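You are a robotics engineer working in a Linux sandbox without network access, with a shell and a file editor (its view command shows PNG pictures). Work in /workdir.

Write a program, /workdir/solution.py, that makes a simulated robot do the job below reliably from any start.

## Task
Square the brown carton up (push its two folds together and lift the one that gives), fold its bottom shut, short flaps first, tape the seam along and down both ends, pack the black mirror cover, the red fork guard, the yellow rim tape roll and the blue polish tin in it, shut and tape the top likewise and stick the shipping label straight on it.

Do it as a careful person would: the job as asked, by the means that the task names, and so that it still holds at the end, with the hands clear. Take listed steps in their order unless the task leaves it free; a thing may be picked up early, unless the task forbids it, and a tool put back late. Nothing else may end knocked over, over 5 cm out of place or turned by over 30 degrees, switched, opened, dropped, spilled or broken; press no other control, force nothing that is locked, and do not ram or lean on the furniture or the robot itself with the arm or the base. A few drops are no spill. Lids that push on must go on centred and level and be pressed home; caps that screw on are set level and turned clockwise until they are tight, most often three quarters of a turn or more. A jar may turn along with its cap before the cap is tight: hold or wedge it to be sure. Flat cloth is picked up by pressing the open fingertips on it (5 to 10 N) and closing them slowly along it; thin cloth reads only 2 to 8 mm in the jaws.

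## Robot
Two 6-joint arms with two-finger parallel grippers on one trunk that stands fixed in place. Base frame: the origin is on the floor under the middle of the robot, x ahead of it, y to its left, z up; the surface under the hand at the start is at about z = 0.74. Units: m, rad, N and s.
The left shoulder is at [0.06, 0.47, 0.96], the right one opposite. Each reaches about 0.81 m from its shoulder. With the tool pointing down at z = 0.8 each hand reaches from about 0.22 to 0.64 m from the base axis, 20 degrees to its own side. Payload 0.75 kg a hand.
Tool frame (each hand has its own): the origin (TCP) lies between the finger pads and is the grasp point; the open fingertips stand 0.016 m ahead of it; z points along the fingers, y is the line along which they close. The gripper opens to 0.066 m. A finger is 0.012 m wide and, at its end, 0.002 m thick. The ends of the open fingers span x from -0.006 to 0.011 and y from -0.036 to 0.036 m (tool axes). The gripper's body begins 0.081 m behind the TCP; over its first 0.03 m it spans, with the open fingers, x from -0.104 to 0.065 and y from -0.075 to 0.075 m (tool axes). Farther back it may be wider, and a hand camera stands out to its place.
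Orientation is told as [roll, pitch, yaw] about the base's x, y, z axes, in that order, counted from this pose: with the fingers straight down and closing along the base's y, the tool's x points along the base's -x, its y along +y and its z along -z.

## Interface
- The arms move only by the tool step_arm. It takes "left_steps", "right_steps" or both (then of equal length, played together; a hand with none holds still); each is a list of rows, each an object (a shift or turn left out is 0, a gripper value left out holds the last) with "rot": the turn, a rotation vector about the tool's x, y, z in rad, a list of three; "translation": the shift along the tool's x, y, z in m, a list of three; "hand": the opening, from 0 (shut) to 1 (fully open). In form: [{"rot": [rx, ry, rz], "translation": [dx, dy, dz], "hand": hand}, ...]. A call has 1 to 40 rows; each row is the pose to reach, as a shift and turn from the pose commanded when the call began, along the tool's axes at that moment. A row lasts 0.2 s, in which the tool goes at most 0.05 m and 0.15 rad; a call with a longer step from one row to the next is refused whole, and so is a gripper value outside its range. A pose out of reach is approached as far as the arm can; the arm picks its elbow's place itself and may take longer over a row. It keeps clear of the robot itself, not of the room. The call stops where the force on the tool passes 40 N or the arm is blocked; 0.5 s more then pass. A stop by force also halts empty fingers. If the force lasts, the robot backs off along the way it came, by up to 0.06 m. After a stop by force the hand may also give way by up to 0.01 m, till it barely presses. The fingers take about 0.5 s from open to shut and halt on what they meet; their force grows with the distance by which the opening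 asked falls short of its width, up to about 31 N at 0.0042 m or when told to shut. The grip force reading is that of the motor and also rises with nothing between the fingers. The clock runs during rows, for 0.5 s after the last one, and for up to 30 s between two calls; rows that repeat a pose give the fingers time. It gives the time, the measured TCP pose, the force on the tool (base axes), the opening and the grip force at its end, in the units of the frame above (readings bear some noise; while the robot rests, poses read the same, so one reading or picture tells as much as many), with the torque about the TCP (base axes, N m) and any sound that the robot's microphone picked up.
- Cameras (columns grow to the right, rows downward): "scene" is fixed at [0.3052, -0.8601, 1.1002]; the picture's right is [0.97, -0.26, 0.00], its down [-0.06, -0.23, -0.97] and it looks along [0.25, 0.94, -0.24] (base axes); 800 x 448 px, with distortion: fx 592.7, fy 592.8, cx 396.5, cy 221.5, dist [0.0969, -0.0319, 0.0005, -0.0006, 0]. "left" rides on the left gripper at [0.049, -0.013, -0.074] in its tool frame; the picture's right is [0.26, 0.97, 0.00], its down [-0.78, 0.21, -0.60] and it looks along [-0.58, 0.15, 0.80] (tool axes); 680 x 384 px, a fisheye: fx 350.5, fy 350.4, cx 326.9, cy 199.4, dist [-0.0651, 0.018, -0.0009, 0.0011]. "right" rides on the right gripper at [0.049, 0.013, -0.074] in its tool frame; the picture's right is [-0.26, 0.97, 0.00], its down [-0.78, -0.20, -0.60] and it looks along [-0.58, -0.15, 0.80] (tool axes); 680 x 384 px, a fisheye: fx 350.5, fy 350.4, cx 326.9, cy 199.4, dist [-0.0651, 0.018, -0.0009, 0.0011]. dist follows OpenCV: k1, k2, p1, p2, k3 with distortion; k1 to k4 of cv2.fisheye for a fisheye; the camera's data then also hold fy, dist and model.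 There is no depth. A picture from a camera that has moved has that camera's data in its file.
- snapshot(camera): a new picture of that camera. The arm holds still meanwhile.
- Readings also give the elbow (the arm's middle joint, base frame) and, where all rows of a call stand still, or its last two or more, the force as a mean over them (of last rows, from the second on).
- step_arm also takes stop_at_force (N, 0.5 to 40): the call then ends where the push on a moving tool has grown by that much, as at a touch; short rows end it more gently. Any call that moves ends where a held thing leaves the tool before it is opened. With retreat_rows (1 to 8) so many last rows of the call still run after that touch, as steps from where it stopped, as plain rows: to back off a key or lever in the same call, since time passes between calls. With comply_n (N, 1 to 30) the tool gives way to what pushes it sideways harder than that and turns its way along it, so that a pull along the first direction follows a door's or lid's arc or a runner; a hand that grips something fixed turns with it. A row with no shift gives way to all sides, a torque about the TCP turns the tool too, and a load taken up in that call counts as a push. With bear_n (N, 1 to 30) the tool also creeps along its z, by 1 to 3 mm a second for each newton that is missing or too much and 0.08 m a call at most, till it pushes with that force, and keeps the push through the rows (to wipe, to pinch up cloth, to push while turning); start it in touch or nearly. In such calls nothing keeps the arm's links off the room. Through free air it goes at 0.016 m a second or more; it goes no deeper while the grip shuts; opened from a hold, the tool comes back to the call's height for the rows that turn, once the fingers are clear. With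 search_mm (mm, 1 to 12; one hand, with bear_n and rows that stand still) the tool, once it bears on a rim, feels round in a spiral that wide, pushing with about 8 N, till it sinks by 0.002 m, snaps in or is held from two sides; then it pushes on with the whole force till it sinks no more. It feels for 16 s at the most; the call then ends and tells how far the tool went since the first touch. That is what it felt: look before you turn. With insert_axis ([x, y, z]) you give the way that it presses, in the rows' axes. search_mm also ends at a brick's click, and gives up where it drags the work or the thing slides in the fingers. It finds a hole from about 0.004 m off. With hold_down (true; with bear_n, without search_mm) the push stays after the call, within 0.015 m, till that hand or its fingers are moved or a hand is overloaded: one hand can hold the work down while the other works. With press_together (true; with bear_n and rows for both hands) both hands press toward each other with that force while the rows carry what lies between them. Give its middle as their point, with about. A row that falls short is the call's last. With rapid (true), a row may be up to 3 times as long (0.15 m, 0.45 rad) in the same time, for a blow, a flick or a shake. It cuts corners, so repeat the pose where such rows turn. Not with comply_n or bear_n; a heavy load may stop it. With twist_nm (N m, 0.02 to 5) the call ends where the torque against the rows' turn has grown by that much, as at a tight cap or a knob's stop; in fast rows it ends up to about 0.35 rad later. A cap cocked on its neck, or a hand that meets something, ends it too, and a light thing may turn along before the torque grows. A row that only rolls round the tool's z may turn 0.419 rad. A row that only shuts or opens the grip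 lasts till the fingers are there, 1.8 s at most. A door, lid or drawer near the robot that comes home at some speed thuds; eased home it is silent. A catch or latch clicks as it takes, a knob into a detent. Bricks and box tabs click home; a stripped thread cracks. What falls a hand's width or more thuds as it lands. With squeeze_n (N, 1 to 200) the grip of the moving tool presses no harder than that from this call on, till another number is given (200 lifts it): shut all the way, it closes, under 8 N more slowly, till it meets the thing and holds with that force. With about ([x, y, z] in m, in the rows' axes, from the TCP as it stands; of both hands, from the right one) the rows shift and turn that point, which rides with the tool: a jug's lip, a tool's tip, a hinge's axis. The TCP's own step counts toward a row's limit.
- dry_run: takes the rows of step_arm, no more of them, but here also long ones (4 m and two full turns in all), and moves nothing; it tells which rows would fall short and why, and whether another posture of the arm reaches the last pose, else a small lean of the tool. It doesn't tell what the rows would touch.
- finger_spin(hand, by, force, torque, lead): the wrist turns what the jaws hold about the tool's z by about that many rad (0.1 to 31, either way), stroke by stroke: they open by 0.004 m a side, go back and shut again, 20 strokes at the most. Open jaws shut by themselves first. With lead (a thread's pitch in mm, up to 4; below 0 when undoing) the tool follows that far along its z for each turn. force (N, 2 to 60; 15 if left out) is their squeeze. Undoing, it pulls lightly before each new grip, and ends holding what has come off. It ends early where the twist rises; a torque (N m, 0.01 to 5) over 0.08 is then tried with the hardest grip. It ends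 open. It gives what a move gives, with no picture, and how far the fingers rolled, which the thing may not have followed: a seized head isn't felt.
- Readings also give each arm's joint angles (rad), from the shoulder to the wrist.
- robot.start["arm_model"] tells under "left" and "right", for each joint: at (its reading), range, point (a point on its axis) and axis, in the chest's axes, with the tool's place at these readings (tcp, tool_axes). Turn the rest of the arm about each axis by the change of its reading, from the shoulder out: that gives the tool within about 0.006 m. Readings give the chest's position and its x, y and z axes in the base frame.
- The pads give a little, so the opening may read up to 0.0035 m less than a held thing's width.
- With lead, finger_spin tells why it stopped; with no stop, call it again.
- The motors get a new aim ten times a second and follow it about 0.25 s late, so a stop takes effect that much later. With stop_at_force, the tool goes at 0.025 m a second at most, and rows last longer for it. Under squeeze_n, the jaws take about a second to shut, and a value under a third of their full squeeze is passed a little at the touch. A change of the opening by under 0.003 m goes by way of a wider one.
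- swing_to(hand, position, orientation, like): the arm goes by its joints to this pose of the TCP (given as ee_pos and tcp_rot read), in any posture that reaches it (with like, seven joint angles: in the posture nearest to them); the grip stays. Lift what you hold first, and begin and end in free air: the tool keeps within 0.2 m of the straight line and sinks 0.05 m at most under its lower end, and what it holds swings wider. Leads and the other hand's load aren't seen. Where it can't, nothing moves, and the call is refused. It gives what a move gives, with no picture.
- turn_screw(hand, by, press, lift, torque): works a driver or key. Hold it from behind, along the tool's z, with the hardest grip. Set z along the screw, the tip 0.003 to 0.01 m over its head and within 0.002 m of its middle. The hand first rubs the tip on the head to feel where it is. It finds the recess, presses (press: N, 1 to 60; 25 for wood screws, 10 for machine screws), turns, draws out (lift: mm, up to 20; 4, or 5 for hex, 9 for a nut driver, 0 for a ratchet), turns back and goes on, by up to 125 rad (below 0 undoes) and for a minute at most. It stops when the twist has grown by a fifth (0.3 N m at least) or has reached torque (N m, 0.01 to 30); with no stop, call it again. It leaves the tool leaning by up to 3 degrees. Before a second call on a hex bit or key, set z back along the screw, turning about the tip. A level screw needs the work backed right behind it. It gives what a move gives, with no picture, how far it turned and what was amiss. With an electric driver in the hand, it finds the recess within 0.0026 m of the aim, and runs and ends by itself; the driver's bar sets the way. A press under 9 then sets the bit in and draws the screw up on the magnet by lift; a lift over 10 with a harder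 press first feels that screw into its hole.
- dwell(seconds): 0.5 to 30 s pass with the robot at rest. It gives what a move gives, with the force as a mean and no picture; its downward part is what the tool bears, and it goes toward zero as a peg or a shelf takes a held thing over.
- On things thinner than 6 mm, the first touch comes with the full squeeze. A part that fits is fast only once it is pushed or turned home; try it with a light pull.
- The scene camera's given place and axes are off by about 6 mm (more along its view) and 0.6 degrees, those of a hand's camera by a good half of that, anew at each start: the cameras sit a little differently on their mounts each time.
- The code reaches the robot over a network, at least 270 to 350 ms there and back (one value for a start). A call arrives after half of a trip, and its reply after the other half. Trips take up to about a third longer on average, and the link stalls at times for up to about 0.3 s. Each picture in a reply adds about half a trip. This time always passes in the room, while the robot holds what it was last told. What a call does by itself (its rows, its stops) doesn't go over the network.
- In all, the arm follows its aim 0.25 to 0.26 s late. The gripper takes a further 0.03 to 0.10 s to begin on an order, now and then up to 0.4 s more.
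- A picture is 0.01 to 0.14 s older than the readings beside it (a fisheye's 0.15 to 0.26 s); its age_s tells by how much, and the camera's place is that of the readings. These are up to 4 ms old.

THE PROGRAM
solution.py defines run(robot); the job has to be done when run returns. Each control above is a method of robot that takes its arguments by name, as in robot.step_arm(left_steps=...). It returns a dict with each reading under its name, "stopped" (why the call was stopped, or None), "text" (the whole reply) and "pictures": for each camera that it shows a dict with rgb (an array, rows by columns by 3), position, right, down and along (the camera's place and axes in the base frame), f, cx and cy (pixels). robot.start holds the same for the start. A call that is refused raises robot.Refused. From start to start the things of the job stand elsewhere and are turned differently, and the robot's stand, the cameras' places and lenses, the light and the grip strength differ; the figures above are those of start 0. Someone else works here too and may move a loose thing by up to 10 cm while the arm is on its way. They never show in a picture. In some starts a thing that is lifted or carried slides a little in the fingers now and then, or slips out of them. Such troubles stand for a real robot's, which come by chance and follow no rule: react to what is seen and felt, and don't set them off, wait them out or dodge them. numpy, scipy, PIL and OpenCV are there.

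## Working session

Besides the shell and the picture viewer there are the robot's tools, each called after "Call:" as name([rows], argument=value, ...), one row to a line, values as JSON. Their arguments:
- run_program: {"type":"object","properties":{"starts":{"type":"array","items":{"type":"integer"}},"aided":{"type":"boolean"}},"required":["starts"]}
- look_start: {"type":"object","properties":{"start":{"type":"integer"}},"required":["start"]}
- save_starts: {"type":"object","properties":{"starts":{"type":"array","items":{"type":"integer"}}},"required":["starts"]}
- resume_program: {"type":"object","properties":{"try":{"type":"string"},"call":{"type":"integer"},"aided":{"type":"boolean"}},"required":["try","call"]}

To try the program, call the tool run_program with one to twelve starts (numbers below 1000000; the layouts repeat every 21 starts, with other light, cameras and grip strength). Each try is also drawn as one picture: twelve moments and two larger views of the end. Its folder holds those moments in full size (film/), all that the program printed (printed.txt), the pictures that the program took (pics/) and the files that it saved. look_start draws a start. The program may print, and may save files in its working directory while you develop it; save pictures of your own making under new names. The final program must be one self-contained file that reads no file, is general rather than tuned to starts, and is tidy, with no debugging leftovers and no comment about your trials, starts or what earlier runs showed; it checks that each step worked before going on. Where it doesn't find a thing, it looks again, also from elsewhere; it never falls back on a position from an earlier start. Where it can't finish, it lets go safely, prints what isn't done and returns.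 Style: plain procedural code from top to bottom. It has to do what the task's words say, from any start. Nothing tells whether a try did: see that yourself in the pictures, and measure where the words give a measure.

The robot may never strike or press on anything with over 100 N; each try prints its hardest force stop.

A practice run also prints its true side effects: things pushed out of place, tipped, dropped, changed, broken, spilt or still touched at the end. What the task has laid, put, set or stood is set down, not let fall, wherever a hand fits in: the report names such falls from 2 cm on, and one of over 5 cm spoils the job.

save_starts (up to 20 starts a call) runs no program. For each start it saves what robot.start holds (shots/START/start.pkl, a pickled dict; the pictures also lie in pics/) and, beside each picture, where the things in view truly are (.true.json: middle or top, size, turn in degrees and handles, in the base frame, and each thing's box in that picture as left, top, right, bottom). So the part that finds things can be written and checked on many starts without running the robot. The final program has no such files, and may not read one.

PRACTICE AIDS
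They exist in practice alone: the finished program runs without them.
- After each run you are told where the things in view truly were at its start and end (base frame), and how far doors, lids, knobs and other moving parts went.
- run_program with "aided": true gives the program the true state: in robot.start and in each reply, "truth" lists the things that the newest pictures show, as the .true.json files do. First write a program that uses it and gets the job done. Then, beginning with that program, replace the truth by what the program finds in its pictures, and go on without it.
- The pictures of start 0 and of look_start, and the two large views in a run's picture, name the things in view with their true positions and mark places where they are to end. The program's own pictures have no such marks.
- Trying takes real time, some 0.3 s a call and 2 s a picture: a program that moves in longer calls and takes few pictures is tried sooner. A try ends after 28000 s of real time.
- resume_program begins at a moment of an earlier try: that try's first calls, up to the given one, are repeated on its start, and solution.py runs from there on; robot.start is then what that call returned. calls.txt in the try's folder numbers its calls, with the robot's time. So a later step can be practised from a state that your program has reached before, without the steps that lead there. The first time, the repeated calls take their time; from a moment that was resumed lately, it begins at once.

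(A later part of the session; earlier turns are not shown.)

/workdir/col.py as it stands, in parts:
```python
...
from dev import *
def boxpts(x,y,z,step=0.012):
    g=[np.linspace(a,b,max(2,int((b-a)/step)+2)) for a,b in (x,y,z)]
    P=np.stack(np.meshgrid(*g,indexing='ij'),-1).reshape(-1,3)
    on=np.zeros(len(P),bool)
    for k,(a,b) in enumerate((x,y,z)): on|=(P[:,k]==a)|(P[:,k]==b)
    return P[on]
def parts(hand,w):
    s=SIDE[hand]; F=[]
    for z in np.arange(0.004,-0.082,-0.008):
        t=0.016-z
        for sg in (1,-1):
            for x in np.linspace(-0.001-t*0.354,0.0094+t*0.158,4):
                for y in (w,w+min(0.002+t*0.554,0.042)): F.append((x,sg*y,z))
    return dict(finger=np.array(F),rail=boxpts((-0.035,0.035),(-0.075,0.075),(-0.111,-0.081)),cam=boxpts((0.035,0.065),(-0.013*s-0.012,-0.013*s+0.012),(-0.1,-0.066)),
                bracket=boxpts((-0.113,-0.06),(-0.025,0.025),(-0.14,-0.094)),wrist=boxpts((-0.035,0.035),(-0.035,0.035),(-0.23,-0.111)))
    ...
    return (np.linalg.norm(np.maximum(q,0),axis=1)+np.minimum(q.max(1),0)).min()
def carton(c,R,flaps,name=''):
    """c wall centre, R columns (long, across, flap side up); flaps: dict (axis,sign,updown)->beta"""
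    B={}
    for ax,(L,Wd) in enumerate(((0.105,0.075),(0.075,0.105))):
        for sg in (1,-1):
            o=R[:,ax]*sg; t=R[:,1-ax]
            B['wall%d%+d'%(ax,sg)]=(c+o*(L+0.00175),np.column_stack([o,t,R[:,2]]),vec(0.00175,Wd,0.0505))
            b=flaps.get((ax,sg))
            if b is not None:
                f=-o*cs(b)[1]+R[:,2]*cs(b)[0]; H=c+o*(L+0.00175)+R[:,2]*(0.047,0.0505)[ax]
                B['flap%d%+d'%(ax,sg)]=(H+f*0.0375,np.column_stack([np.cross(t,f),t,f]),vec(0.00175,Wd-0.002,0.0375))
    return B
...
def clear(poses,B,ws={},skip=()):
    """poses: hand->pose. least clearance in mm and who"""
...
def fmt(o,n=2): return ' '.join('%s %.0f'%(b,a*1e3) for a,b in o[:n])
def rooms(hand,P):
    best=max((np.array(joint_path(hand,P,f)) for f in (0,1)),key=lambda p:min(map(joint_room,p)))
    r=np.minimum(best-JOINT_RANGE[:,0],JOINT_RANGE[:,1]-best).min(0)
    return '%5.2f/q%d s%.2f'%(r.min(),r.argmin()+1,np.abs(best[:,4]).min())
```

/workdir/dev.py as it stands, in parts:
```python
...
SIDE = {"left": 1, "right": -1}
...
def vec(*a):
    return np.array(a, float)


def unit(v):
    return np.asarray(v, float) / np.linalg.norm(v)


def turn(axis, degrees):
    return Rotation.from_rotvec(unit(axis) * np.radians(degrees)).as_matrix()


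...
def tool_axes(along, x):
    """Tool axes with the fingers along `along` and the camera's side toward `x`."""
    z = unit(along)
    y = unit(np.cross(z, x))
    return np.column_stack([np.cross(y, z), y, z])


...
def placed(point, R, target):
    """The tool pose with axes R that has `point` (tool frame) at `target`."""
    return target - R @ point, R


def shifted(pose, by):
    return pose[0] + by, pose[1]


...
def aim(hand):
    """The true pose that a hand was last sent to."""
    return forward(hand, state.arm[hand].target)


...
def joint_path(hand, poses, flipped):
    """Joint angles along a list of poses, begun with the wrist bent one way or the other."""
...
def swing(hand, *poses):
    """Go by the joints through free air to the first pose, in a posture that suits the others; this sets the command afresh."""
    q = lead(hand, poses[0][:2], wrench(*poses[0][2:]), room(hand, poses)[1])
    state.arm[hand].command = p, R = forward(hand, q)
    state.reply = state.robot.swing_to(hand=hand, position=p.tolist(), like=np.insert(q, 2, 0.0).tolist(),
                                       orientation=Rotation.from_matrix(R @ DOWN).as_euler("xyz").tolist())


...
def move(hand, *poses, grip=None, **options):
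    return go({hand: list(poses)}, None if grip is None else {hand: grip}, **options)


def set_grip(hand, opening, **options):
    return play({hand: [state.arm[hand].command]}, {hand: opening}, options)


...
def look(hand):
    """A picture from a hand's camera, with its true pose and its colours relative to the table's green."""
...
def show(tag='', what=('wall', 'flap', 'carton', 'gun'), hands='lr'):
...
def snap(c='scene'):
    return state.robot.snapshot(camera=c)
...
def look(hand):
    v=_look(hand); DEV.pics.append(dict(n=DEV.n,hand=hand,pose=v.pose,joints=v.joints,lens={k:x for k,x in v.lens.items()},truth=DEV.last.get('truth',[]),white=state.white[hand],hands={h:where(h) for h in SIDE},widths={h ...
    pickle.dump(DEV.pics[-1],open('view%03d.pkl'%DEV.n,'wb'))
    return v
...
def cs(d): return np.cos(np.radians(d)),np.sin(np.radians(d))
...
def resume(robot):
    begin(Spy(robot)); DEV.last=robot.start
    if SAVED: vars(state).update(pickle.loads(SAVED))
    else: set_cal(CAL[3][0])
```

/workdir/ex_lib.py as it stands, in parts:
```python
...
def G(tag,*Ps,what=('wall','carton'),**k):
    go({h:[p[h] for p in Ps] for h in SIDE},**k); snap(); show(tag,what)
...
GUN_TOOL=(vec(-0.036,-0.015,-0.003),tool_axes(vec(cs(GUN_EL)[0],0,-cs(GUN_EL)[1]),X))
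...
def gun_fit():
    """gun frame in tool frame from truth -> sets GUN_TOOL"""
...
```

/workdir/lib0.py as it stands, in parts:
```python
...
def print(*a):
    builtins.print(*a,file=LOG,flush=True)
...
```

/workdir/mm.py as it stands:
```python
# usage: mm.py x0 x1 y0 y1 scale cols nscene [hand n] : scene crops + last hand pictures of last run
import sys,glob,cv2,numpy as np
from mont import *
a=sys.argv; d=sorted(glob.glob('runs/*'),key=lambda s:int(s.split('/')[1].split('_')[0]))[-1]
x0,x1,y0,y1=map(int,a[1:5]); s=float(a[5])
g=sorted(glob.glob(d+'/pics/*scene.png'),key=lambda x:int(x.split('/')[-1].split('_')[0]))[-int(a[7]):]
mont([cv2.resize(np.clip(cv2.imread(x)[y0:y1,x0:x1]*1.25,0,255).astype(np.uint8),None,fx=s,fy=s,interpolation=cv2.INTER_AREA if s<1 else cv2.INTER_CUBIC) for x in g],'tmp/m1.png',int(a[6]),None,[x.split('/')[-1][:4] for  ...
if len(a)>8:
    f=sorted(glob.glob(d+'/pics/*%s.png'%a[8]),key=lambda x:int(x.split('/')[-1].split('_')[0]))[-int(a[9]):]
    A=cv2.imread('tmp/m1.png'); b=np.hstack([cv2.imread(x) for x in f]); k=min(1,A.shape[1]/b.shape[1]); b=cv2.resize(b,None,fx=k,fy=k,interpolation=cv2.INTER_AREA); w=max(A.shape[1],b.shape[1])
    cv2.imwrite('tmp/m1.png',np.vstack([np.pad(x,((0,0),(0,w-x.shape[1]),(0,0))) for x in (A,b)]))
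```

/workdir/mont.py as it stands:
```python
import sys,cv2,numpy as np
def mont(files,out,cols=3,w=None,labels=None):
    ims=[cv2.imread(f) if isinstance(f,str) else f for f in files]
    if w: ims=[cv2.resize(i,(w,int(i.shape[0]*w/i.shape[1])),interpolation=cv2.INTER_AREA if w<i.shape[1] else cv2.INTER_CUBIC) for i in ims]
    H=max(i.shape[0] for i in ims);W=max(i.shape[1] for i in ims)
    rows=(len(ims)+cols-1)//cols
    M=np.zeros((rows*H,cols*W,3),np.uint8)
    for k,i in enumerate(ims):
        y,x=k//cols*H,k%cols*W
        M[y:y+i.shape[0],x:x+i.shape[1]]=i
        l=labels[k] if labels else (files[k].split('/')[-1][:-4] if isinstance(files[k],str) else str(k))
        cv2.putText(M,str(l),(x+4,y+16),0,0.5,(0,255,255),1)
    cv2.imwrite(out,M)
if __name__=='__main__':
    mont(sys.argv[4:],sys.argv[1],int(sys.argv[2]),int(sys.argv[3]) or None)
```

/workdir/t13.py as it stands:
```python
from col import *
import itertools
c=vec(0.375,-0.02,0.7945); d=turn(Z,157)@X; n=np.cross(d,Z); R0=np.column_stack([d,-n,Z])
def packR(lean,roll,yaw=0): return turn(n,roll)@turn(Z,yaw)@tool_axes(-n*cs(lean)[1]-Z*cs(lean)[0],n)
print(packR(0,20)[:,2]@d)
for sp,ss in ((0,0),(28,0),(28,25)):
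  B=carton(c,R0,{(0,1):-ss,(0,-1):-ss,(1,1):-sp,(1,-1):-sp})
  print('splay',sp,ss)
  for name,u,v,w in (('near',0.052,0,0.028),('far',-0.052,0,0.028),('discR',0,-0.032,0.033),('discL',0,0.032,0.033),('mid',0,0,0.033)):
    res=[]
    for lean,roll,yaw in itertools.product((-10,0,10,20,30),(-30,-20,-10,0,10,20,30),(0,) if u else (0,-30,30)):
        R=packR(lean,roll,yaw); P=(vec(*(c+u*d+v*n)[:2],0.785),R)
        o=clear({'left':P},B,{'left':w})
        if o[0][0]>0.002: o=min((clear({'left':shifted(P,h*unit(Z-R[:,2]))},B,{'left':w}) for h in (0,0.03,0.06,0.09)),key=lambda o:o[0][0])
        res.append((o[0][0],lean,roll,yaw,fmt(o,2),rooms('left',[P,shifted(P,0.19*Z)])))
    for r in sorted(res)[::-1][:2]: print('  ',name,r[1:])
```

```bash
cd /workdir && python3 - <<'E'
s=open('col.py').read()
s=s.replace("def carton(c,R,flaps,name=''):","def carton(c,R,flaps,thick=0):")
s=s.replace("(c+o*(L+0.00175),np.column_stack([o,t,R[:,2]]),vec(0.00175,Wd,0.0505))","(c+o*(L+0.00175+thick),np.column_stack([o,t,R[:,2]]),vec(0.00175+thick,Wd,0.0505))")
s=s.replace("(H+f*0.0375,np.column_stack([np.cross(t,f),t,f]),vec(0.00175,Wd-0.002,0.0375))","(H+f*0.0375+thick*(o*cs(b)[0]+R[:,2]*cs(b)[1]),np.column_stack([np.cross(t,f),t,f]),vec(0.00175+thick,Wd-0.002,0.0375))")
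s=s.replace("step=0.012","step=0.006").replace("def parts(hand,w):","import functools\n@functools.cache\ndef parts(hand,w):")
open('col.py','w').write(s)
s=open('t13.py').read()
s=s.replace("(1,-1):-sp})","(1,-1):-sp},0.03)").replace("((0,0),(28,0),(28,25))","((15,0),(28,0),(40,0),(28,25))").replace("0.785","0.79").replace("(-10,0,10,20,30)","(0,5,10,15,20,25)")
open('t13.py','w').write(s)
E
time python3 t13.py
```

```text
0.3420201433256687
splay 15 0
   near (15, 20, 0, 'l.cam/flap1-1 -8 l.cam/wall1-1 -5', ' 0.09/q3 s1.42')
   near (10, 10, 0, 'l.rail/flap0+1 -8 l.finger/flap0+1 -6', ' 0.29/q2 s1.24')
   far (10, -10, 0, 'l.rail/flap0-1 -8 l.finger/flap0-1 -6', '-0.13/q3 s1.08')
   far (10, -20, 0, 'l.bracket/flap1+1 -9 l.cam/flap1-1 -3', ' 0.27/q2 s0.78')
   discR (25, 0, 0, 'l.bracket/flap1+1 5 l.cam/flap1-1 8', ' 0.24/q2 s0.99')
   discR (25, 0, -30, 'l.rail/flap0-1 1 l.bracket/flap1+1 3', '-0.13/q3 s1.44')
   discL (0, -30, 30, 'l.rail/flap1-1 -14 l.rail/wall0+1 -13', ' 0.46/q2 s0.58')
   discL (0, -20, 30, 'l.rail/flap1-1 -14 l.rail/flap0+1 -10', ' 0.42/q2 s0.76')
   mid (10, 10, -30, 'l.bracket/flap1+1 -4 l.rail/flap0-1 -3', '-0.15/q2 s1.75')
   mid (10, -10, 30, 'l.bracket/flap1+1 -4 l.rail/flap0+1 -3', ' 0.38/q2 s0.78')
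splay 28 0
   near (10, 20, 0, 'l.cam/flap1-1 -1 l.cam/wall1-1 -0', '-0.13/q3 s1.50')
   near (10, 30, 0, 'l.bracket/flap1+1 -4 l.cam/flap1-1 -2', '-0.13/q3 s1.85')
   far (10, -20, 0, 'l.cam/wall1-1 -2 l.cam/flap1-1 -2', ' 0.27/q2 s0.78')
   far (10, -30, 0, 'l.bracket/flap1+1 -4 l.cam/flap1-1 -3', ' 0.33/q2 s0.52')
   discR (25, 0, 0, 'l.cam/flap1-1 9 l.cam/wall1-1 9', ' 0.24/q2 s0.99')
   discR (25, 10, 0, 'l.cam/flap1-1 8 l.cam/wall1-1 9', '-0.13/q3 s1.27')
   discL (0, -10, 30, 'l.cam/flap1-1 -9 l.finger/flap1-1 -7', ' 0.34/q2 s0.99')
   discL (0, 0, 30, 'l.rail/flap1-1 -10 l.finger/flap1-1 -9', '-0.13/q3 s1.25')
   mid (10, 0, 30, 'l.rail/flap1-1 5 l.bracket/flap1+1 9', ' 0.28/q2 s1.04')
   mid (10, 10, 30, 'l.rail/flap1-1 1 l.bracket/flap1+1 6', '-0.13/q3 s1.33')
splay 40 0
   near (10, 20, 0, 'l.cam/flap1-1 -1 l.cam/wall1-1 -0', '-0.13/q3 s1.50')
   near (5, 20, 0, 'l.bracket/flap1+1 -1 l.cam/wall1-1 5', '-0.13/q3 s1.60')
   far (5, -20, 0, 'l.bracket/flap1+1 -1 l.cam/wall1-1 4', ' 0.22/q3 s0.87')
   far (10, -20, 0, 'l.cam/wall1-1 -2 l.cam/flap1-1 -1', ' 0.27/q2 s0.78')
   discR (20, 0, 0, 'l.cam/wall1-1 17 l.cam/flap1-1 17', ' 0.14/q3 s1.06')
   discR (15, 0, 0, 'l.bracket/flap1+1 9 l.cam/wall1-1 24', '-0.13/q3 s1.14')
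   discL (0, 0, 30, 'l.finger/wall1-1 -7 l.finger/flap1-1 -7', '-0.13/q3 s1.25')
   discL (0, -10, 30, 'l.cam/flap1-1 -8 l.finger/flap1-1 -5', ' 0.34/q2 s0.99')
   mid (5, 0, 30, 'l.bracket/flap1+1 9 l.finger/wall1-1 15', '-0.13/q3 s1.18')
   mid (10, 0, 30, 'l.rail/flap1-1 8 l.cam/wall1-1 10', ' 0.28/q2 s1.04')
splay 28 25
   near (10, 20, 0, 'l.cam/flap1-1 -1 l.cam/wall1-1 -0', '-0.13/q3 s1.50')
   near (10, 10, 0, 'l.finger/wall0+1 -2 l.finger/flap0+1 -2', ' 0.29/q2 s1.24')
   far (10, -10, 0, 'l.finger/wall0-1 -2 l.finger/flap0-1 -2', '-0.13/q3 s1.08')
   far (10, -20, 0, 'l.cam/wall1-1 -2 l.cam/flap1-1 -2', ' 0.27/q2 s0.78')
   discR (25, 0, 0, 'l.cam/flap1-1 9 l.cam/wall1-1 9', ' 0.24/q2 s0.99')
   discR (25, 10, 0, 'l.cam/flap1-1 8 l.cam/wall1-1 9', '-0.13/q3 s1.27')
   discL (0, -20, 30, 'l.cam/flap1-1 -9 l.cam/wall1-1 -7', ' 0.42/q2 s0.76')
   discL (0, -10, 30, 'l.cam/flap1-1 -9 l.finger/flap1-1 -7', ' 0.34/q2 s0.99')
   mid (10, -10, 30, 'l.rail/wall0+1 5 l.rail/flap0+1 6', ' 0.38/q2 s0.78')
   mid (10, 0, 30, 'l.rail/flap1-1 5 l.bracket/flap1+1 9', ' 0.28/q2 s1.04')
real	0m10.684s
user	0m10.766s
sys	0m0.080s
```

```bash
cd /workdir && cat > t13.py <<'E'
from col import *
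import itertools
c=vec(0.385,-0.015,0.7945); d=turn(Z,157)@X; n=np.cross(d,Z); R0=np.column_stack([d,-n,Z])
def packR(lean,roll,yaw=0): return turn(n,roll)@turn(Z,yaw)@tool_axes(-n*cs(lean)[1]-Z*cs(lean)[0],n)
for sp,ss in ((0,0),(25,0),(35,0)):
  B=carton(c,R0,{(0,1):-ss,(0,-1):-ss,(1,1):-sp,(1,-1):-sp},0.03)
  print('splay',sp,ss)
  for name,u,w,rs in (('near',0.05,0.027,(15,20,25)),('near',0.028,0.027,(5,10,15)),('far',-0.05,0.03,(-15,-20,-25)),('mid',0,0.033,(0,))):
    res=[]
    for lean,roll,v in itertools.product((15,20,25,30,35),rs,(-0.02,-0.03,-0.04)):
        R=packR(lean,roll); P=(vec(*(c+u*d+v*n)[:2],0.782),R)
        o=clear({'left':P},B,{'left':w})
        if o[0][0]>-0.002: o=min((clear({'left':shifted(P,h*unit(-R[:,2]))},B,{'left':w}) for h in (0,0.02,0.04,0.06,0.08,0.1,0.12)),key=lambda o:o[0][0])
        res.append((o[0][0],lean,roll,v,fmt(o,3),rooms('left',[P,shifted(P,-0.17*R[:,2])])))
    for r in sorted(res)[::-1][:2]: print('  ',name,u,r[1:])
E
time python3 t13.py
```

```text
splay 0 0
   near 0.05 (25, 15, -0.02, 'l.wrist/flap1-1 -9 l.bracket/flap1+1 -8 l.cam/flap1-1 -4', ' 0.24/q2 s1.19')
   near 0.05 (30, 15, -0.04, 'l.bracket/flap1+1 -11 l.wrist/flap1-1 -7 l.rail/flap0+1 -4', ' 0.23/q2 s1.15')
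   near 0.028 (30, 5, -0.04, 'l.bracket/flap1+1 -6 l.wrist/flap1-1 -4 l.rail/wall0+1 7', ' 0.26/q2 s0.99')
   near 0.028 (25, 5, -0.02, 'l.bracket/flap1+1 -8 l.wrist/flap1-1 -6 l.cam/wall1-1 -4', ' 0.28/q2 s1.02')
   far -0.05 (25, -15, -0.02, 'l.wrist/flap1-1 -9 l.bracket/flap1+1 -8 l.cam/wall1-1 -6', ' 0.22/q2 s0.75')
   far -0.05 (30, -15, -0.04, 'l.bracket/flap1+1 -11 l.wrist/flap1-1 -7 l.finger/wall0-1 -4', ' 0.19/q2 s0.74')
   mid 0 (25, 0, -0.02, 'l.bracket/flap1+1 -5 l.cam/wall1-1 -4 l.wrist/flap1-1 -4', ' 0.24/q2 s0.98')
   mid 0 (30, 0, -0.04, 'l.bracket/flap1+1 -6 l.wrist/flap1-1 -3 l.cam/wall1-1 9', ' 0.22/q2 s0.96')
splay 25 0
   near 0.05 (20, 20, -0.02, 'l.cam/flap1-1 1 l.cam/wall1-1 2 l.rail/flap0+1 13', '-0.13/q3 s1.38')
   near 0.05 (20, 25, -0.02, 'l.bracket/flap1+1 0 l.cam/flap1-1 1 l.cam/wall1-1 2', '-0.13/q3 s1.52')
   near 0.028 (25, 5, -0.03, 'l.cam/flap1-1 3 l.finger/flap0+1 21 l.rail/flap0+1 26', ' 0.27/q2 s1.03')
   near 0.028 (25, 5, -0.04, 'l.bracket/flap1+1 3 l.rail/flap0+1 7 l.rail/wall0+1 8', ' 0.25/q2 s1.04')
   far -0.05 (20, -20, -0.02, 'l.cam/flap1-1 -2 l.cam/wall1-1 -1 l.finger/flap0-1 10', ' 0.25/q2 s0.66')
   far -0.05 (20, -15, -0.02, 'l.finger/flap0-1 -2 l.finger/wall0-1 -1 l.rail/flap0-1 -1', ' 0.21/q2 s0.80')
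   mid 0 (25, 0, -0.04, 'l.bracket/flap1+1 4 l.cam/wall1-1 14 l.cam/flap1-1 14', ' 0.20/q2 s1.01')
   mid 0 (25, 0, -0.03, 'l.cam/flap1-1 3 l.cam/wall1-1 4 l.bracket/flap1+1 30', ' 0.22/q2 s1.00')
splay 35 0
   near 0.05 (25, 20, -0.04, 'l.rail/flap0+1 5 l.finger/wall0+1 6 l.finger/flap0+1 6', '-0.03/q3 s1.33')
   near 0.05 (25, 25, -0.04, 'l.bracket/flap1+1 4 l.finger/flap0+1 11 l.finger/wall0+1 11', '-0.13/q3 s1.46')
   near 0.028 (25, 10, -0.04, 'l.cam/flap1-1 12 l.cam/wall1-1 12 l.rail/flap0+1 16', ' 0.19/q2 s1.17')
   near 0.028 (25, 15, -0.04, 'l.bracket/flap1+1 11 l.cam/wall1-1 14 l.cam/flap1-1 14', ' 0.10/q3 s1.30')
   far -0.05 (25, -25, -0.04, 'l.bracket/flap1+1 4 l.finger/flap0-1 8 l.finger/wall0-1 8', ' 0.26/q2 s0.50')
   far -0.05 (20, -20, -0.03, 'l.bracket/flap1+1 3 l.finger/flap0-1 4 l.finger/wall0-1 4', ' 0.23/q2 s0.68')
   mid 0 (25, 0, -0.04, 'l.cam/flap1-1 12 l.cam/wall1-1 13 l.finger/flap0+1 30', ' 0.20/q2 s1.01')
   mid 0 (20, 0, -0.03, 'l.cam/flap1-1 12 l.cam/wall1-1 12 l.bracket/flap1+1 29', ' 0.20/q2 s1.06')
real	0m9.047s
user	0m6.786s
sys	0m0.176s
```

```bash
cd /workdir && cat >> ex_lib.py <<'E'
def hugp(s,c,ax,phi,e,F=0,gap=0,load=0):
    u=turn(Z,ax)@X; up=turn(u,phi)@Z
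    R=tool_axes(-s*u*cs(e)[0]-up*cs(e)[1],up*cs(e)[0]-s*u*cs(e)[1])
    return (*placed(vec(0.0042-0.0052*np.clip(e/10,-1,1),0,0.016),R,c+s*u*(0.0785+gap)),-s*u*F+load*Z)
def both(f,*a,**k): return {h:f(s,*a,**k) for h,s in SIDE.items()}
E
cat > exp.py <<'E'
def run(robot):
    global GUN_TOOL
    resume(robot)
    W=('carton','gun')
    c=vec(0.357,-0.034,0.866); d=turn(Z,160)@X; n=np.cross(d,Z)
    move('left',shifted(aim('left'),0.08*Z+0.1*n))
    move('right',shifted(aim('right'),vec(0.1,-0.2,0.03)))
    g=vec(0.364,-0.271,0.769); Rg=turn(Z,10)
    def pick(el,h=0): return g+Rg@vec(-0.04,-0.018,-0.006+h),Rg@tool_axes(vec(cs(el)[0],0,-cs(el)[1]),X)
    move('right',(*pick(70,0.2),3.7*Z),(*pick(70,0.11),3.7*Z)); snap(); look('right'); show('over',W,'r'); gun_fit()
    set_grip('right',0,squeeze_n=14)
    for h in (0.08,0.05,0.02,0):
        move('right',(*pick(72,h),2*Z*(h>0)),pace=0.01,rest=1); snap(); show('low',W,'r')
    set_grip('right',1,squeeze_n=200); snap(); show('open',W,'r')
    move('right',pick(72,0.14)); snap(); show('up',W,'r')
    M=vec(0.375,0.02,0.96); c1=vec(0.38,-0.012,0.7945); k=0.015
    P=[both(hugp,c+0.08*Z,70,0,45,gap=0.07),both(hugp,c-k*Z,70,0,45,gap=0.02),both(hugp,c-k*Z,70,0,45,5),both(hugp,M,85,0,45,5,load=0.4)]
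    P+=[both(hugp,M,85,-p,45-p/2,5,load=0.4) for p in range(15,181,15)]+[both(hugp,c1+(0.02+k)*Z,67,-180,-45,5,load=0.4),both(hugp,c1+k*Z,67,-180,-45,5)]
    for h in SIDE: swing(h,*[p[h] for p in P])
    W=('carton',)
    G('near',P[1],what=W,grip={'left':1,'right':1}); G('hug',P[2],what=W,pace=0.008); G('lift',P[3],what=W,pace=0.015)
    G('45',*P[4:7],what=W); G('90',*P[7:10],what=W); G('135',*P[10:13],what=W); G('180',*P[13:16],what=W)
    G('low',P[16],what=W,pace=0.015); G('down',P[17],what=W,pace=0.008,rest=1)
    G('free',both(hugp,c1+k*Z,67,-180,-45,gap=0.02),both(hugp,c1+0.15*Z,67,-180,-45,gap=0.06),what=('carton','flap','wall'),pace=0.015)
E
./mk 039 223
```

```text
(no output)
```

Call:
resume_program(try="039_start3", call=223, aided=true)

```text
start 3: the program ran to its end; ended at 495 s after 40 calls; force stops 0; side effects: none; picture: runs/040_start3/film.png
truly, at the start (base frame, m): brown carton middle [0.38, 0.145, 0.742], turned -90.0 degrees; black mirror cover middle [0.309, 0.455, 0.755], turned -99.0 degrees; brown carton inside top [0.335, 0.145, 0.818], turned -90.0 degrees; red fork guard middle [0.476, 0.427, 0.753], turned 81.0 degrees; yellow rim tape roll middle [0.571, 0.298, 0.75], turned 113.0 degrees; blue polish tin middle [0.444, 0.308, 0.754], turned 96.0 degrees; shipping label middle [0.535, -0.185, 0.815], turned -90.0 degrees; brown carton back bottom flap middle [0.291, -0.005, 0.751], turned to 0.0 degrees (shut 90.0, open 0.0); brown carton right bottom flap middle [0.295, -0.035, 0.744], turned to -0.0 degrees (shut 90.0, open 0.0); brown carton back wall middle [0.38, -0.005, 0.751], turned to 178.0 degrees (shut 90.0, open 0.0); brown carton right wall middle [0.38, -0.035, 0.744], turned to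 2.0 degrees (shut 90.0, open 0.0); brown carton front bottom flap middle [0.291, 0.145, 0.742], turned to 0.0 degrees (shut 90.0, open 0.0); brown carton left bottom flap middle [0.295, 0.175, 0.748], turned to 0.0 degrees (shut 90.0, open 0.0); brown carton back top flap middle [0.469, -0.005, 0.751], turned to 0.0 degrees (shut 90.0, open 0.0); brown carton right top flap middle [0.465, -0.035, 0.744], turned to -0.0 degrees (shut 90.0, open 0.0); brown carton left wall middle [0.38, 0.175, 0.748], turned to 2.0 degrees (shut 90.0, open 0.0)
truly, at the end (base frame, m): brown carton middle [0.381, 0.068, 0.848], turned -114.0 degrees; black mirror cover middle [0.309, 0.455, 0.755], turned -99.0 degrees; brown carton inside top [0.309, 0.016, 0.85], turned -114.0 degrees; shipping label middle [0.535, -0.185, 0.815], turned -90.0 degrees; brown carton back wall middle [0.318, -0.072, 0.849], turned to 91.2 degrees (shut 90.0, open 0.0); brown carton front top flap middle [0.462, 0.031, 0.848], turned to 1.3 degrees (shut 90.0, open 0.0); brown carton left wall middle [0.35, 0.0, 0.955], turned to 88.8 degrees (shut 90.0, open 0.0); brown carton back top flap middle [0.4, -0.108, 0.849], turned to 0.8 degrees (shut 90.0, open 0.0); brown carton left top flap middle [0.428, -0.035, 0.955], turned to 0.0 degrees (shut 90.0, open 0.0); brown carton front bottom flap middle [0.319, 0.054, 0.849], turned to 90.2 degrees (shut 90.0, open 0.0); brown carton back bottom flap middle [0.287, -0.017, 0.848], turned to 89.9 degrees (shut 90.0, open 0.0); red tape gun middle [0.374, -0.276, 0.769], turned 8.0 degrees; brown carton right wall middle [0.349, -0.004, 0.742], turned to 88.8 degrees (shut 90.0, open 0.0); brown carton right top flap middle [0.426, -0.038, 0.742],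 turned to 0.2 degrees (shut 90.0, open 0.0); label feeder middle [0.561, -0.185, 0.777], turned -90.0 degrees; carton leaflet middle [0.744, 0.13, 0.873], turned -90.0 degrees
truly, parts that move: brown carton back bottom flap turns from 90 (shut) to 0 (open) degrees: 0 at the start, 0 to 90.3 on the way, 89.9 at the end; brown carton right bottom flap turns from 90 (shut) to 0 (open) degrees: -0 at the start, -0 to 90 on the way, 90 at the end; brown carton back wall turns from 90 (shut) to 0 (open) degrees: 178 at the start, 91.1 to 178 on the way, 91.2 at the end; brown carton right wall turns from 90 (shut) to 0 (open) degrees: 2 at the start, 2 to 88.9 on the way, 88.8 at the end; brown carton front bottom flap turns from 90 (shut) to 0 (open) degrees: 0 at the start, 0 to 90.3 on the way, 90.2 at the end; brown carton left bottom flap turns from 90 (shut) to 0 (open) degrees: 0 at the start, 0 to 90 on the way, 90 at the end; brown carton back top flap turns from 90 (shut) to 0 (open) degrees: 0 at the start, -2.8 to 0.8 on the way, 0.8 at the end; brown carton right top flap turns from 90 (shut) to 0 (open) degrees: -0 at the start, -0 to 0.2 on the way, 0.2 at the end
```

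```bash
cd /workdir && ./lg 250; python3 mm.py 100 700 0 448 0.55 5 17
```

```text
/workdir/runs/040_start3
#228 over R e[-1  0  1] F[ 0  0 -2] w22 | carton [0.385, 0.04, 0.866] y160 t90, gun [0.376, -0.276, 0.856] y8 t28
   gun el 42.3 skew 8.4 [-54.4 -11.4  -8.3] roller [ 0.508 -0.303  0.79 ]
#231 low R e[0 0 0] F[-1  0  1] w22 | carton [0.385, 0.04, 0.866] y160 t90, gun [0.376, -0.275, 0.827] y9 t25
#233 low R e[0 0 0] F[2 0 2] w22 | carton [0.385, 0.04, 0.866] y160 t90, gun [0.376, -0.274, 0.806] y8 t15
#235 low R e[ 0 -1  0] F[1 1 0] w22 | carton [0.385, 0.04, 0.866] y160 t90, gun [0.376, -0.275, 0.783] y8 t6
#237 low R e[-1 -1  0] F[-2  1  5] w22 | carton [0.385, 0.04, 0.866] y160 t90, gun [0.374, -0.276, 0.769] y8 t0
#239 open R e[-2 -2 -2] F[-2 -1  1] w66 | carton [0.385, 0.04, 0.866] y160 t90, gun [0.374, -0.276, 0.769] y8 t0
#241 up R e[ 2 -1 -1] F[-1 -1 -3] w66 | carton [0.385, 0.04, 0.866] y160 t90, gun [0.374, -0.276, 0.769] y8 t0
#245 near L e[-2  0 -1] F[-1  0  2] w66 R e[0 0 0] F[-2 -3  1] w66 | carton [0.385, 0.04, 0.866] y160 t90, leaflet [0.744, 0.13, 0.873] y-90 t0
#247 hug L e[5 9 1] F[-4 19  6] w66 R e[ 2 -4  2] F[-11 -20   9] w66 | carton [0.388, 0.034, 0.866] y159 t90, leaflet [0.744, 0.13, 0.873] y-90 t0
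#249 lift L e[ 7  7 -5] F[ 6  8 -1] w66 R e[ 2 -5 -3] F[ -7 -15  -1] w66 | carton [0.384, 0.093, 0.958] y174 t87, leaflet [0.744, 0.13, 0.873] y-90 t0
#251 45 L e[ 5  4 -1] F[1 8 2] w66 R e[ 3 -2  1] F[ 0 -7  2] w66 | carton [0.386, 0.092, 0.96] y173 t88
#253 90 L e[-2 -1 -1] F[-5  8  1] w66 R e[ 1 -1  1] F[-4 -7  2] w66 | carton [0.382, 0.09, 0.961] y173 t90
#255 135 L e[ 5  5 -4] F[ 1 10 -4] w66 R e[ 3 -4 -3] F[ -2 -10  -3] w66 | carton [0.389, 0.092, 0.963] y-4 t92
#257 180 L e[ 8  9 -5] F[ 7  8 -1] w66 R e[ 6 -7 -2] F[ 5 -8 -2] w66 | carton [0.37, 0.095, 0.936] y-6 t90
#259 low L e[13 14 -1] F[-1 15  2] w66 R e[3 0 8] F[-4 -9  7] w66 | carton [0.386, 0.074, 0.849] y-112 t89, leaflet [0.744, 0.13, 0.873] y-90 t0
#261 down L e[12 13 -2] F[ 6 10  2] w66 R e[2 0 4] F[-2 -7  6] w66 | carton [0.386, 0.073, 0.849] y-113 t89, leaflet [0.744, 0.13, 0.873] y-90 t0
#263 free L e[ 0  0 -6] F[ 0 -1 -3] w66 R e[0 0 0] F[-1  0 -4] w66 | BBF 89, carton [0.381, 0.068, 0.848] y-114 t89, leaflet [0.744, 0.13, 0.873] y-90 t0, FBF 90, FTF 1, RW 88
```

View /workdir/tmp/m1.png

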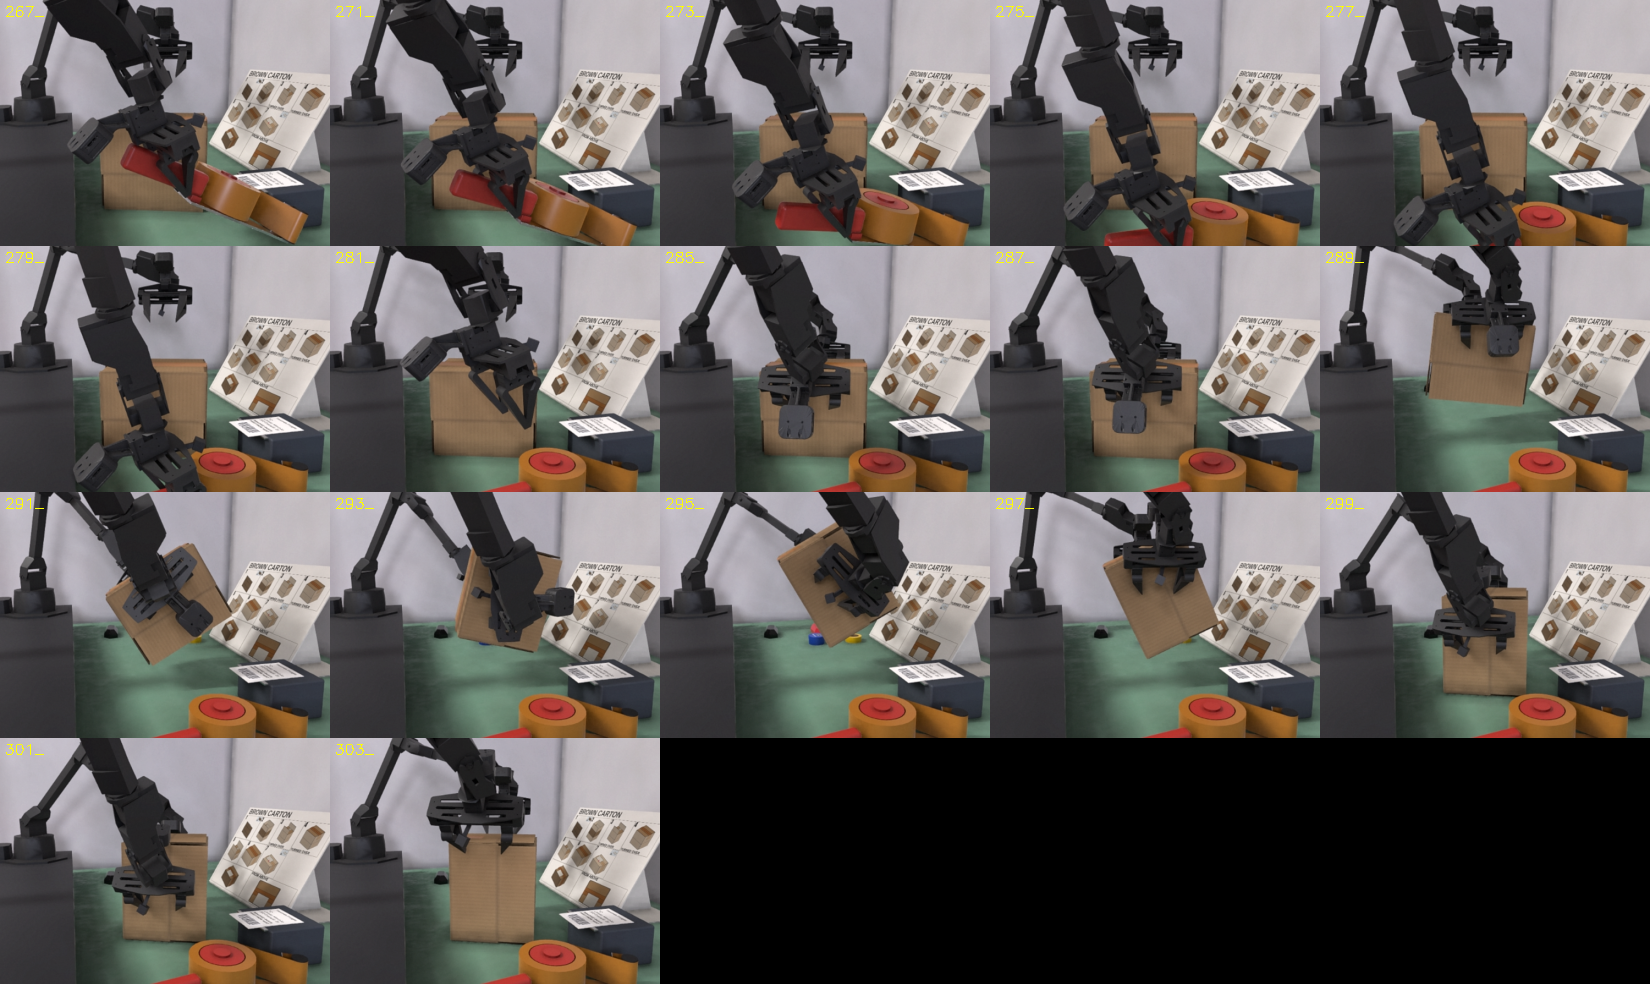

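```bash
cd /workdir && python3 - <<'E'
from mont import *
import cv2,numpy as np
f=['runs/040_start3/pics/%d_scene.png'%k for k in (289,291,293,295,297,299)]
mont([cv2.resize(np.clip(cv2.imread(x)[0:360,250:580]*1.5,0,255).astype(np.uint8),None,fx=1.6,fy=1.6,interpolation=cv2.INTER_CUBIC) for x in f],'tmp/m1.png',3,None)
E
```

```text
(no output)
```

View /workdir/tmp/m1.png

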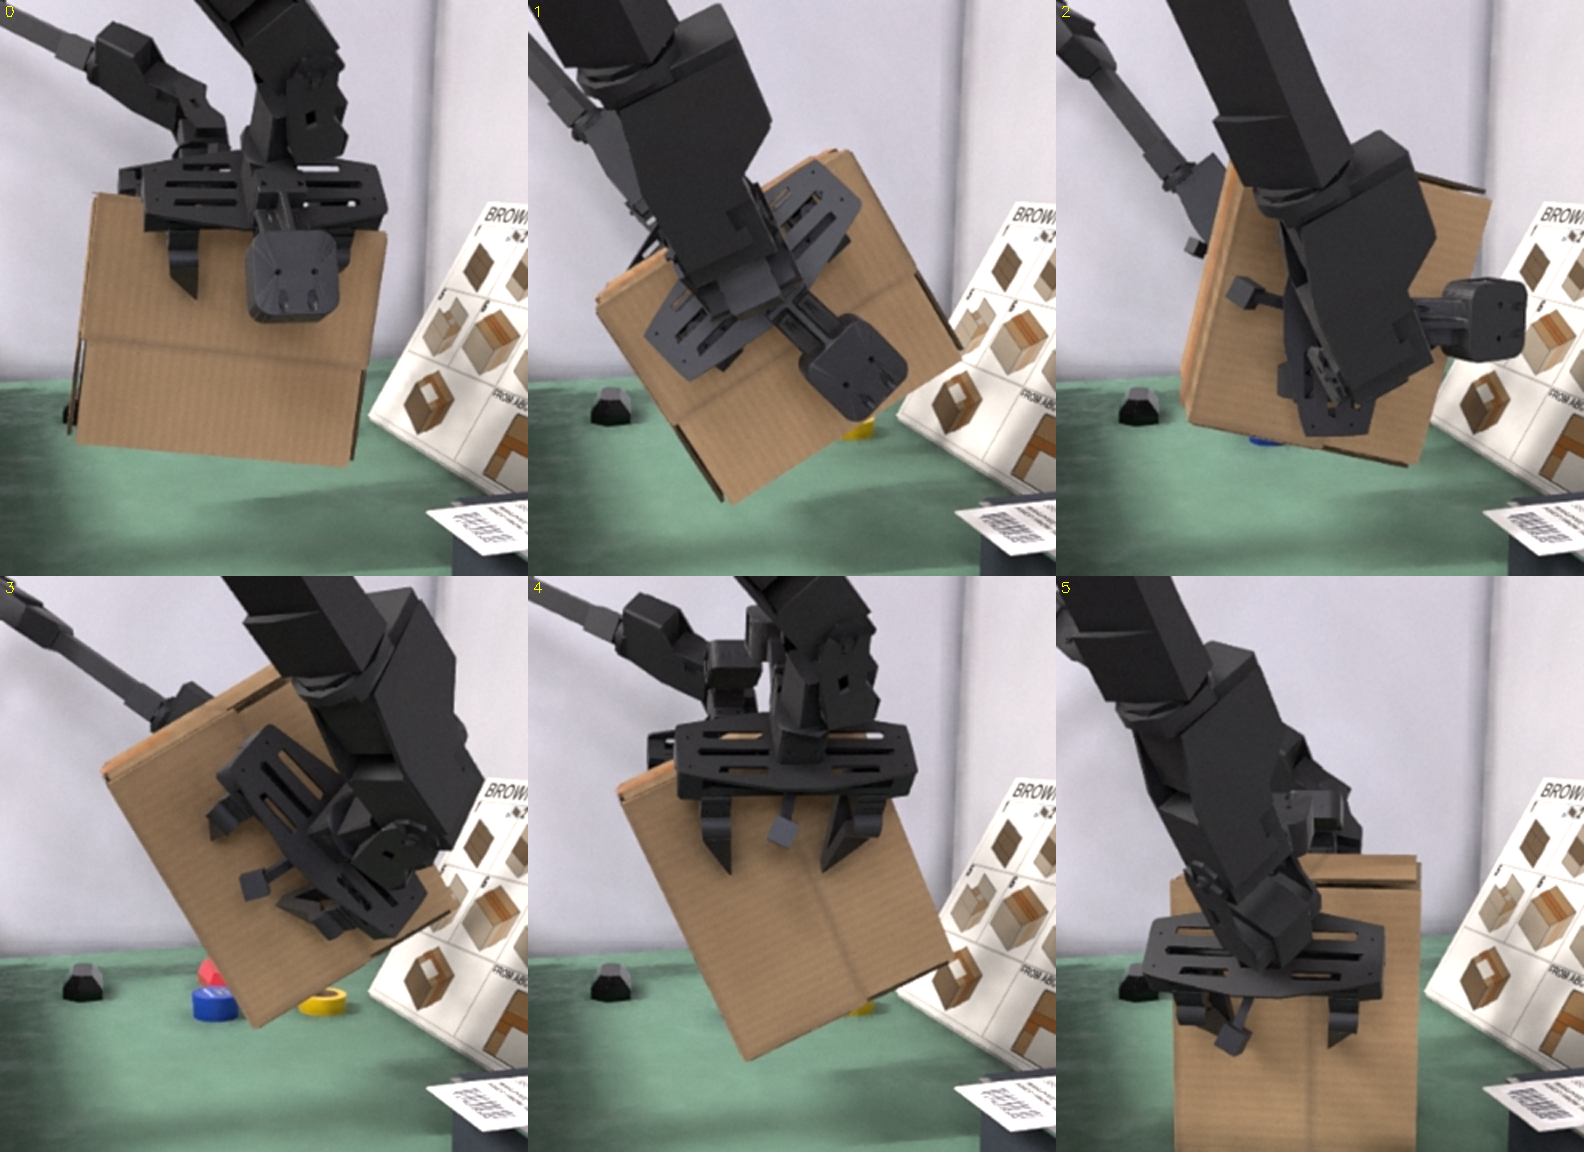

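```bash
cd /workdir && sed -i 's/vec(0.0042-0.0052\*np.clip(e\/10,-1,1)/vec(0.0042+0.0052*np.clip(e\/10,-1,1)/' ex_lib.py && cat > t13.py <<'E'
from col import *
exec(open('ex_lib.py').read())
import pickle
for k in range(243,262,2):
    S=pickle.load(open('runs/040_start3/state_%d.pkl'%(k+1),'rb')); print(k+1,S['arm']['left'].target.round(2),S['arm']['right'].target.round(2))
M=vec(0.375,0.02,0.96)
for ax in (85,100):
  for dr in (-1,1):
    P=[both(hugp,M,ax,dr*p,45-p/2) for p in range(0,181,15)]
    for h in SIDE:
        q=np.array(joint_path(h,[p[h] for p in P],0)); print(ax,dr,h,'min|q5| %.2f'%np.abs(q[:,4]).min(),'max step',np.abs(np.diff(q,axis=0)).max(0).round(2))
E
python3 t13.py
```

```text
244 [0.61 0.6  1.56 0.96 0.99 1.27] [0.76 0.18 2.32 1.83 0.33 0.96]
246 [0.65 0.62 1.53 0.96 0.97 1.31] [0.79 0.22 2.25 1.79 0.31 1.03]
248 [0.58 0.24 1.76 0.89 0.93 1.59] [0.72 0.21 1.79 0.86 0.7  1.83]
250 [ 0.54  0.22  2.18  1.96  0.88 -0.12] [ 0.76  0.2   2.21  2.42  0.67 -0.35]
252 [ 0.43  0.49  1.99  1.84  1.36 -0.94] [ 0.59  0.44  2.09  2.15  1.2  -1.07]
254 [ 0.43  0.5   1.68  1.37  1.37 -1.32] [ 0.54  0.42  1.81  1.55  1.14 -1.36]
256 [ 0.6   0.24  1.74  0.88  0.93 -1.53] [ 0.73  0.22  1.77  0.83  0.71 -1.28]
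258 [ 0.59  0.7   1.44  0.93  1.05 -1.88] [ 0.82  0.34  2.13  1.9   0.25 -2.15]
260 [ 0.59  0.74  1.44  0.95  1.03 -1.92] [ 0.82  0.39  2.14  2.1   0.28 -2.36]
262 [ 0.47  0.51  1.37  0.82  1.31 -1.74] [ 0.75 -0.09  2.22  0.85  0.39 -1.11]
85 -1 left min|q5| 0.71 max step [0.04 0.05 0.1  0.22 0.11 0.32]
85 -1 right min|q5| 0.42 max step [0.05 0.05 0.09 0.38 0.14 0.48]
85 1 left min|q5| 0.70 max step [0.04 0.05 0.1  0.23 0.11 0.33]
85 1 right min|q5| 0.41 max step [0.05 0.05 0.1  0.39 0.14 0.49]
100 -1 left min|q5| 0.39 max step [0.05 0.05 0.09 0.43 0.14 0.52]
100 -1 right min|q5| 0.74 max step [0.04 0.05 0.11 0.21 0.12 0.31]
100 1 left min|q5| 0.37 max step [0.05 0.05 0.09 0.44 0.14 0.54]
100 1 right min|q5| 0.74 max step [0.03 0.05 0.11 0.22 0.12 0.32]
```

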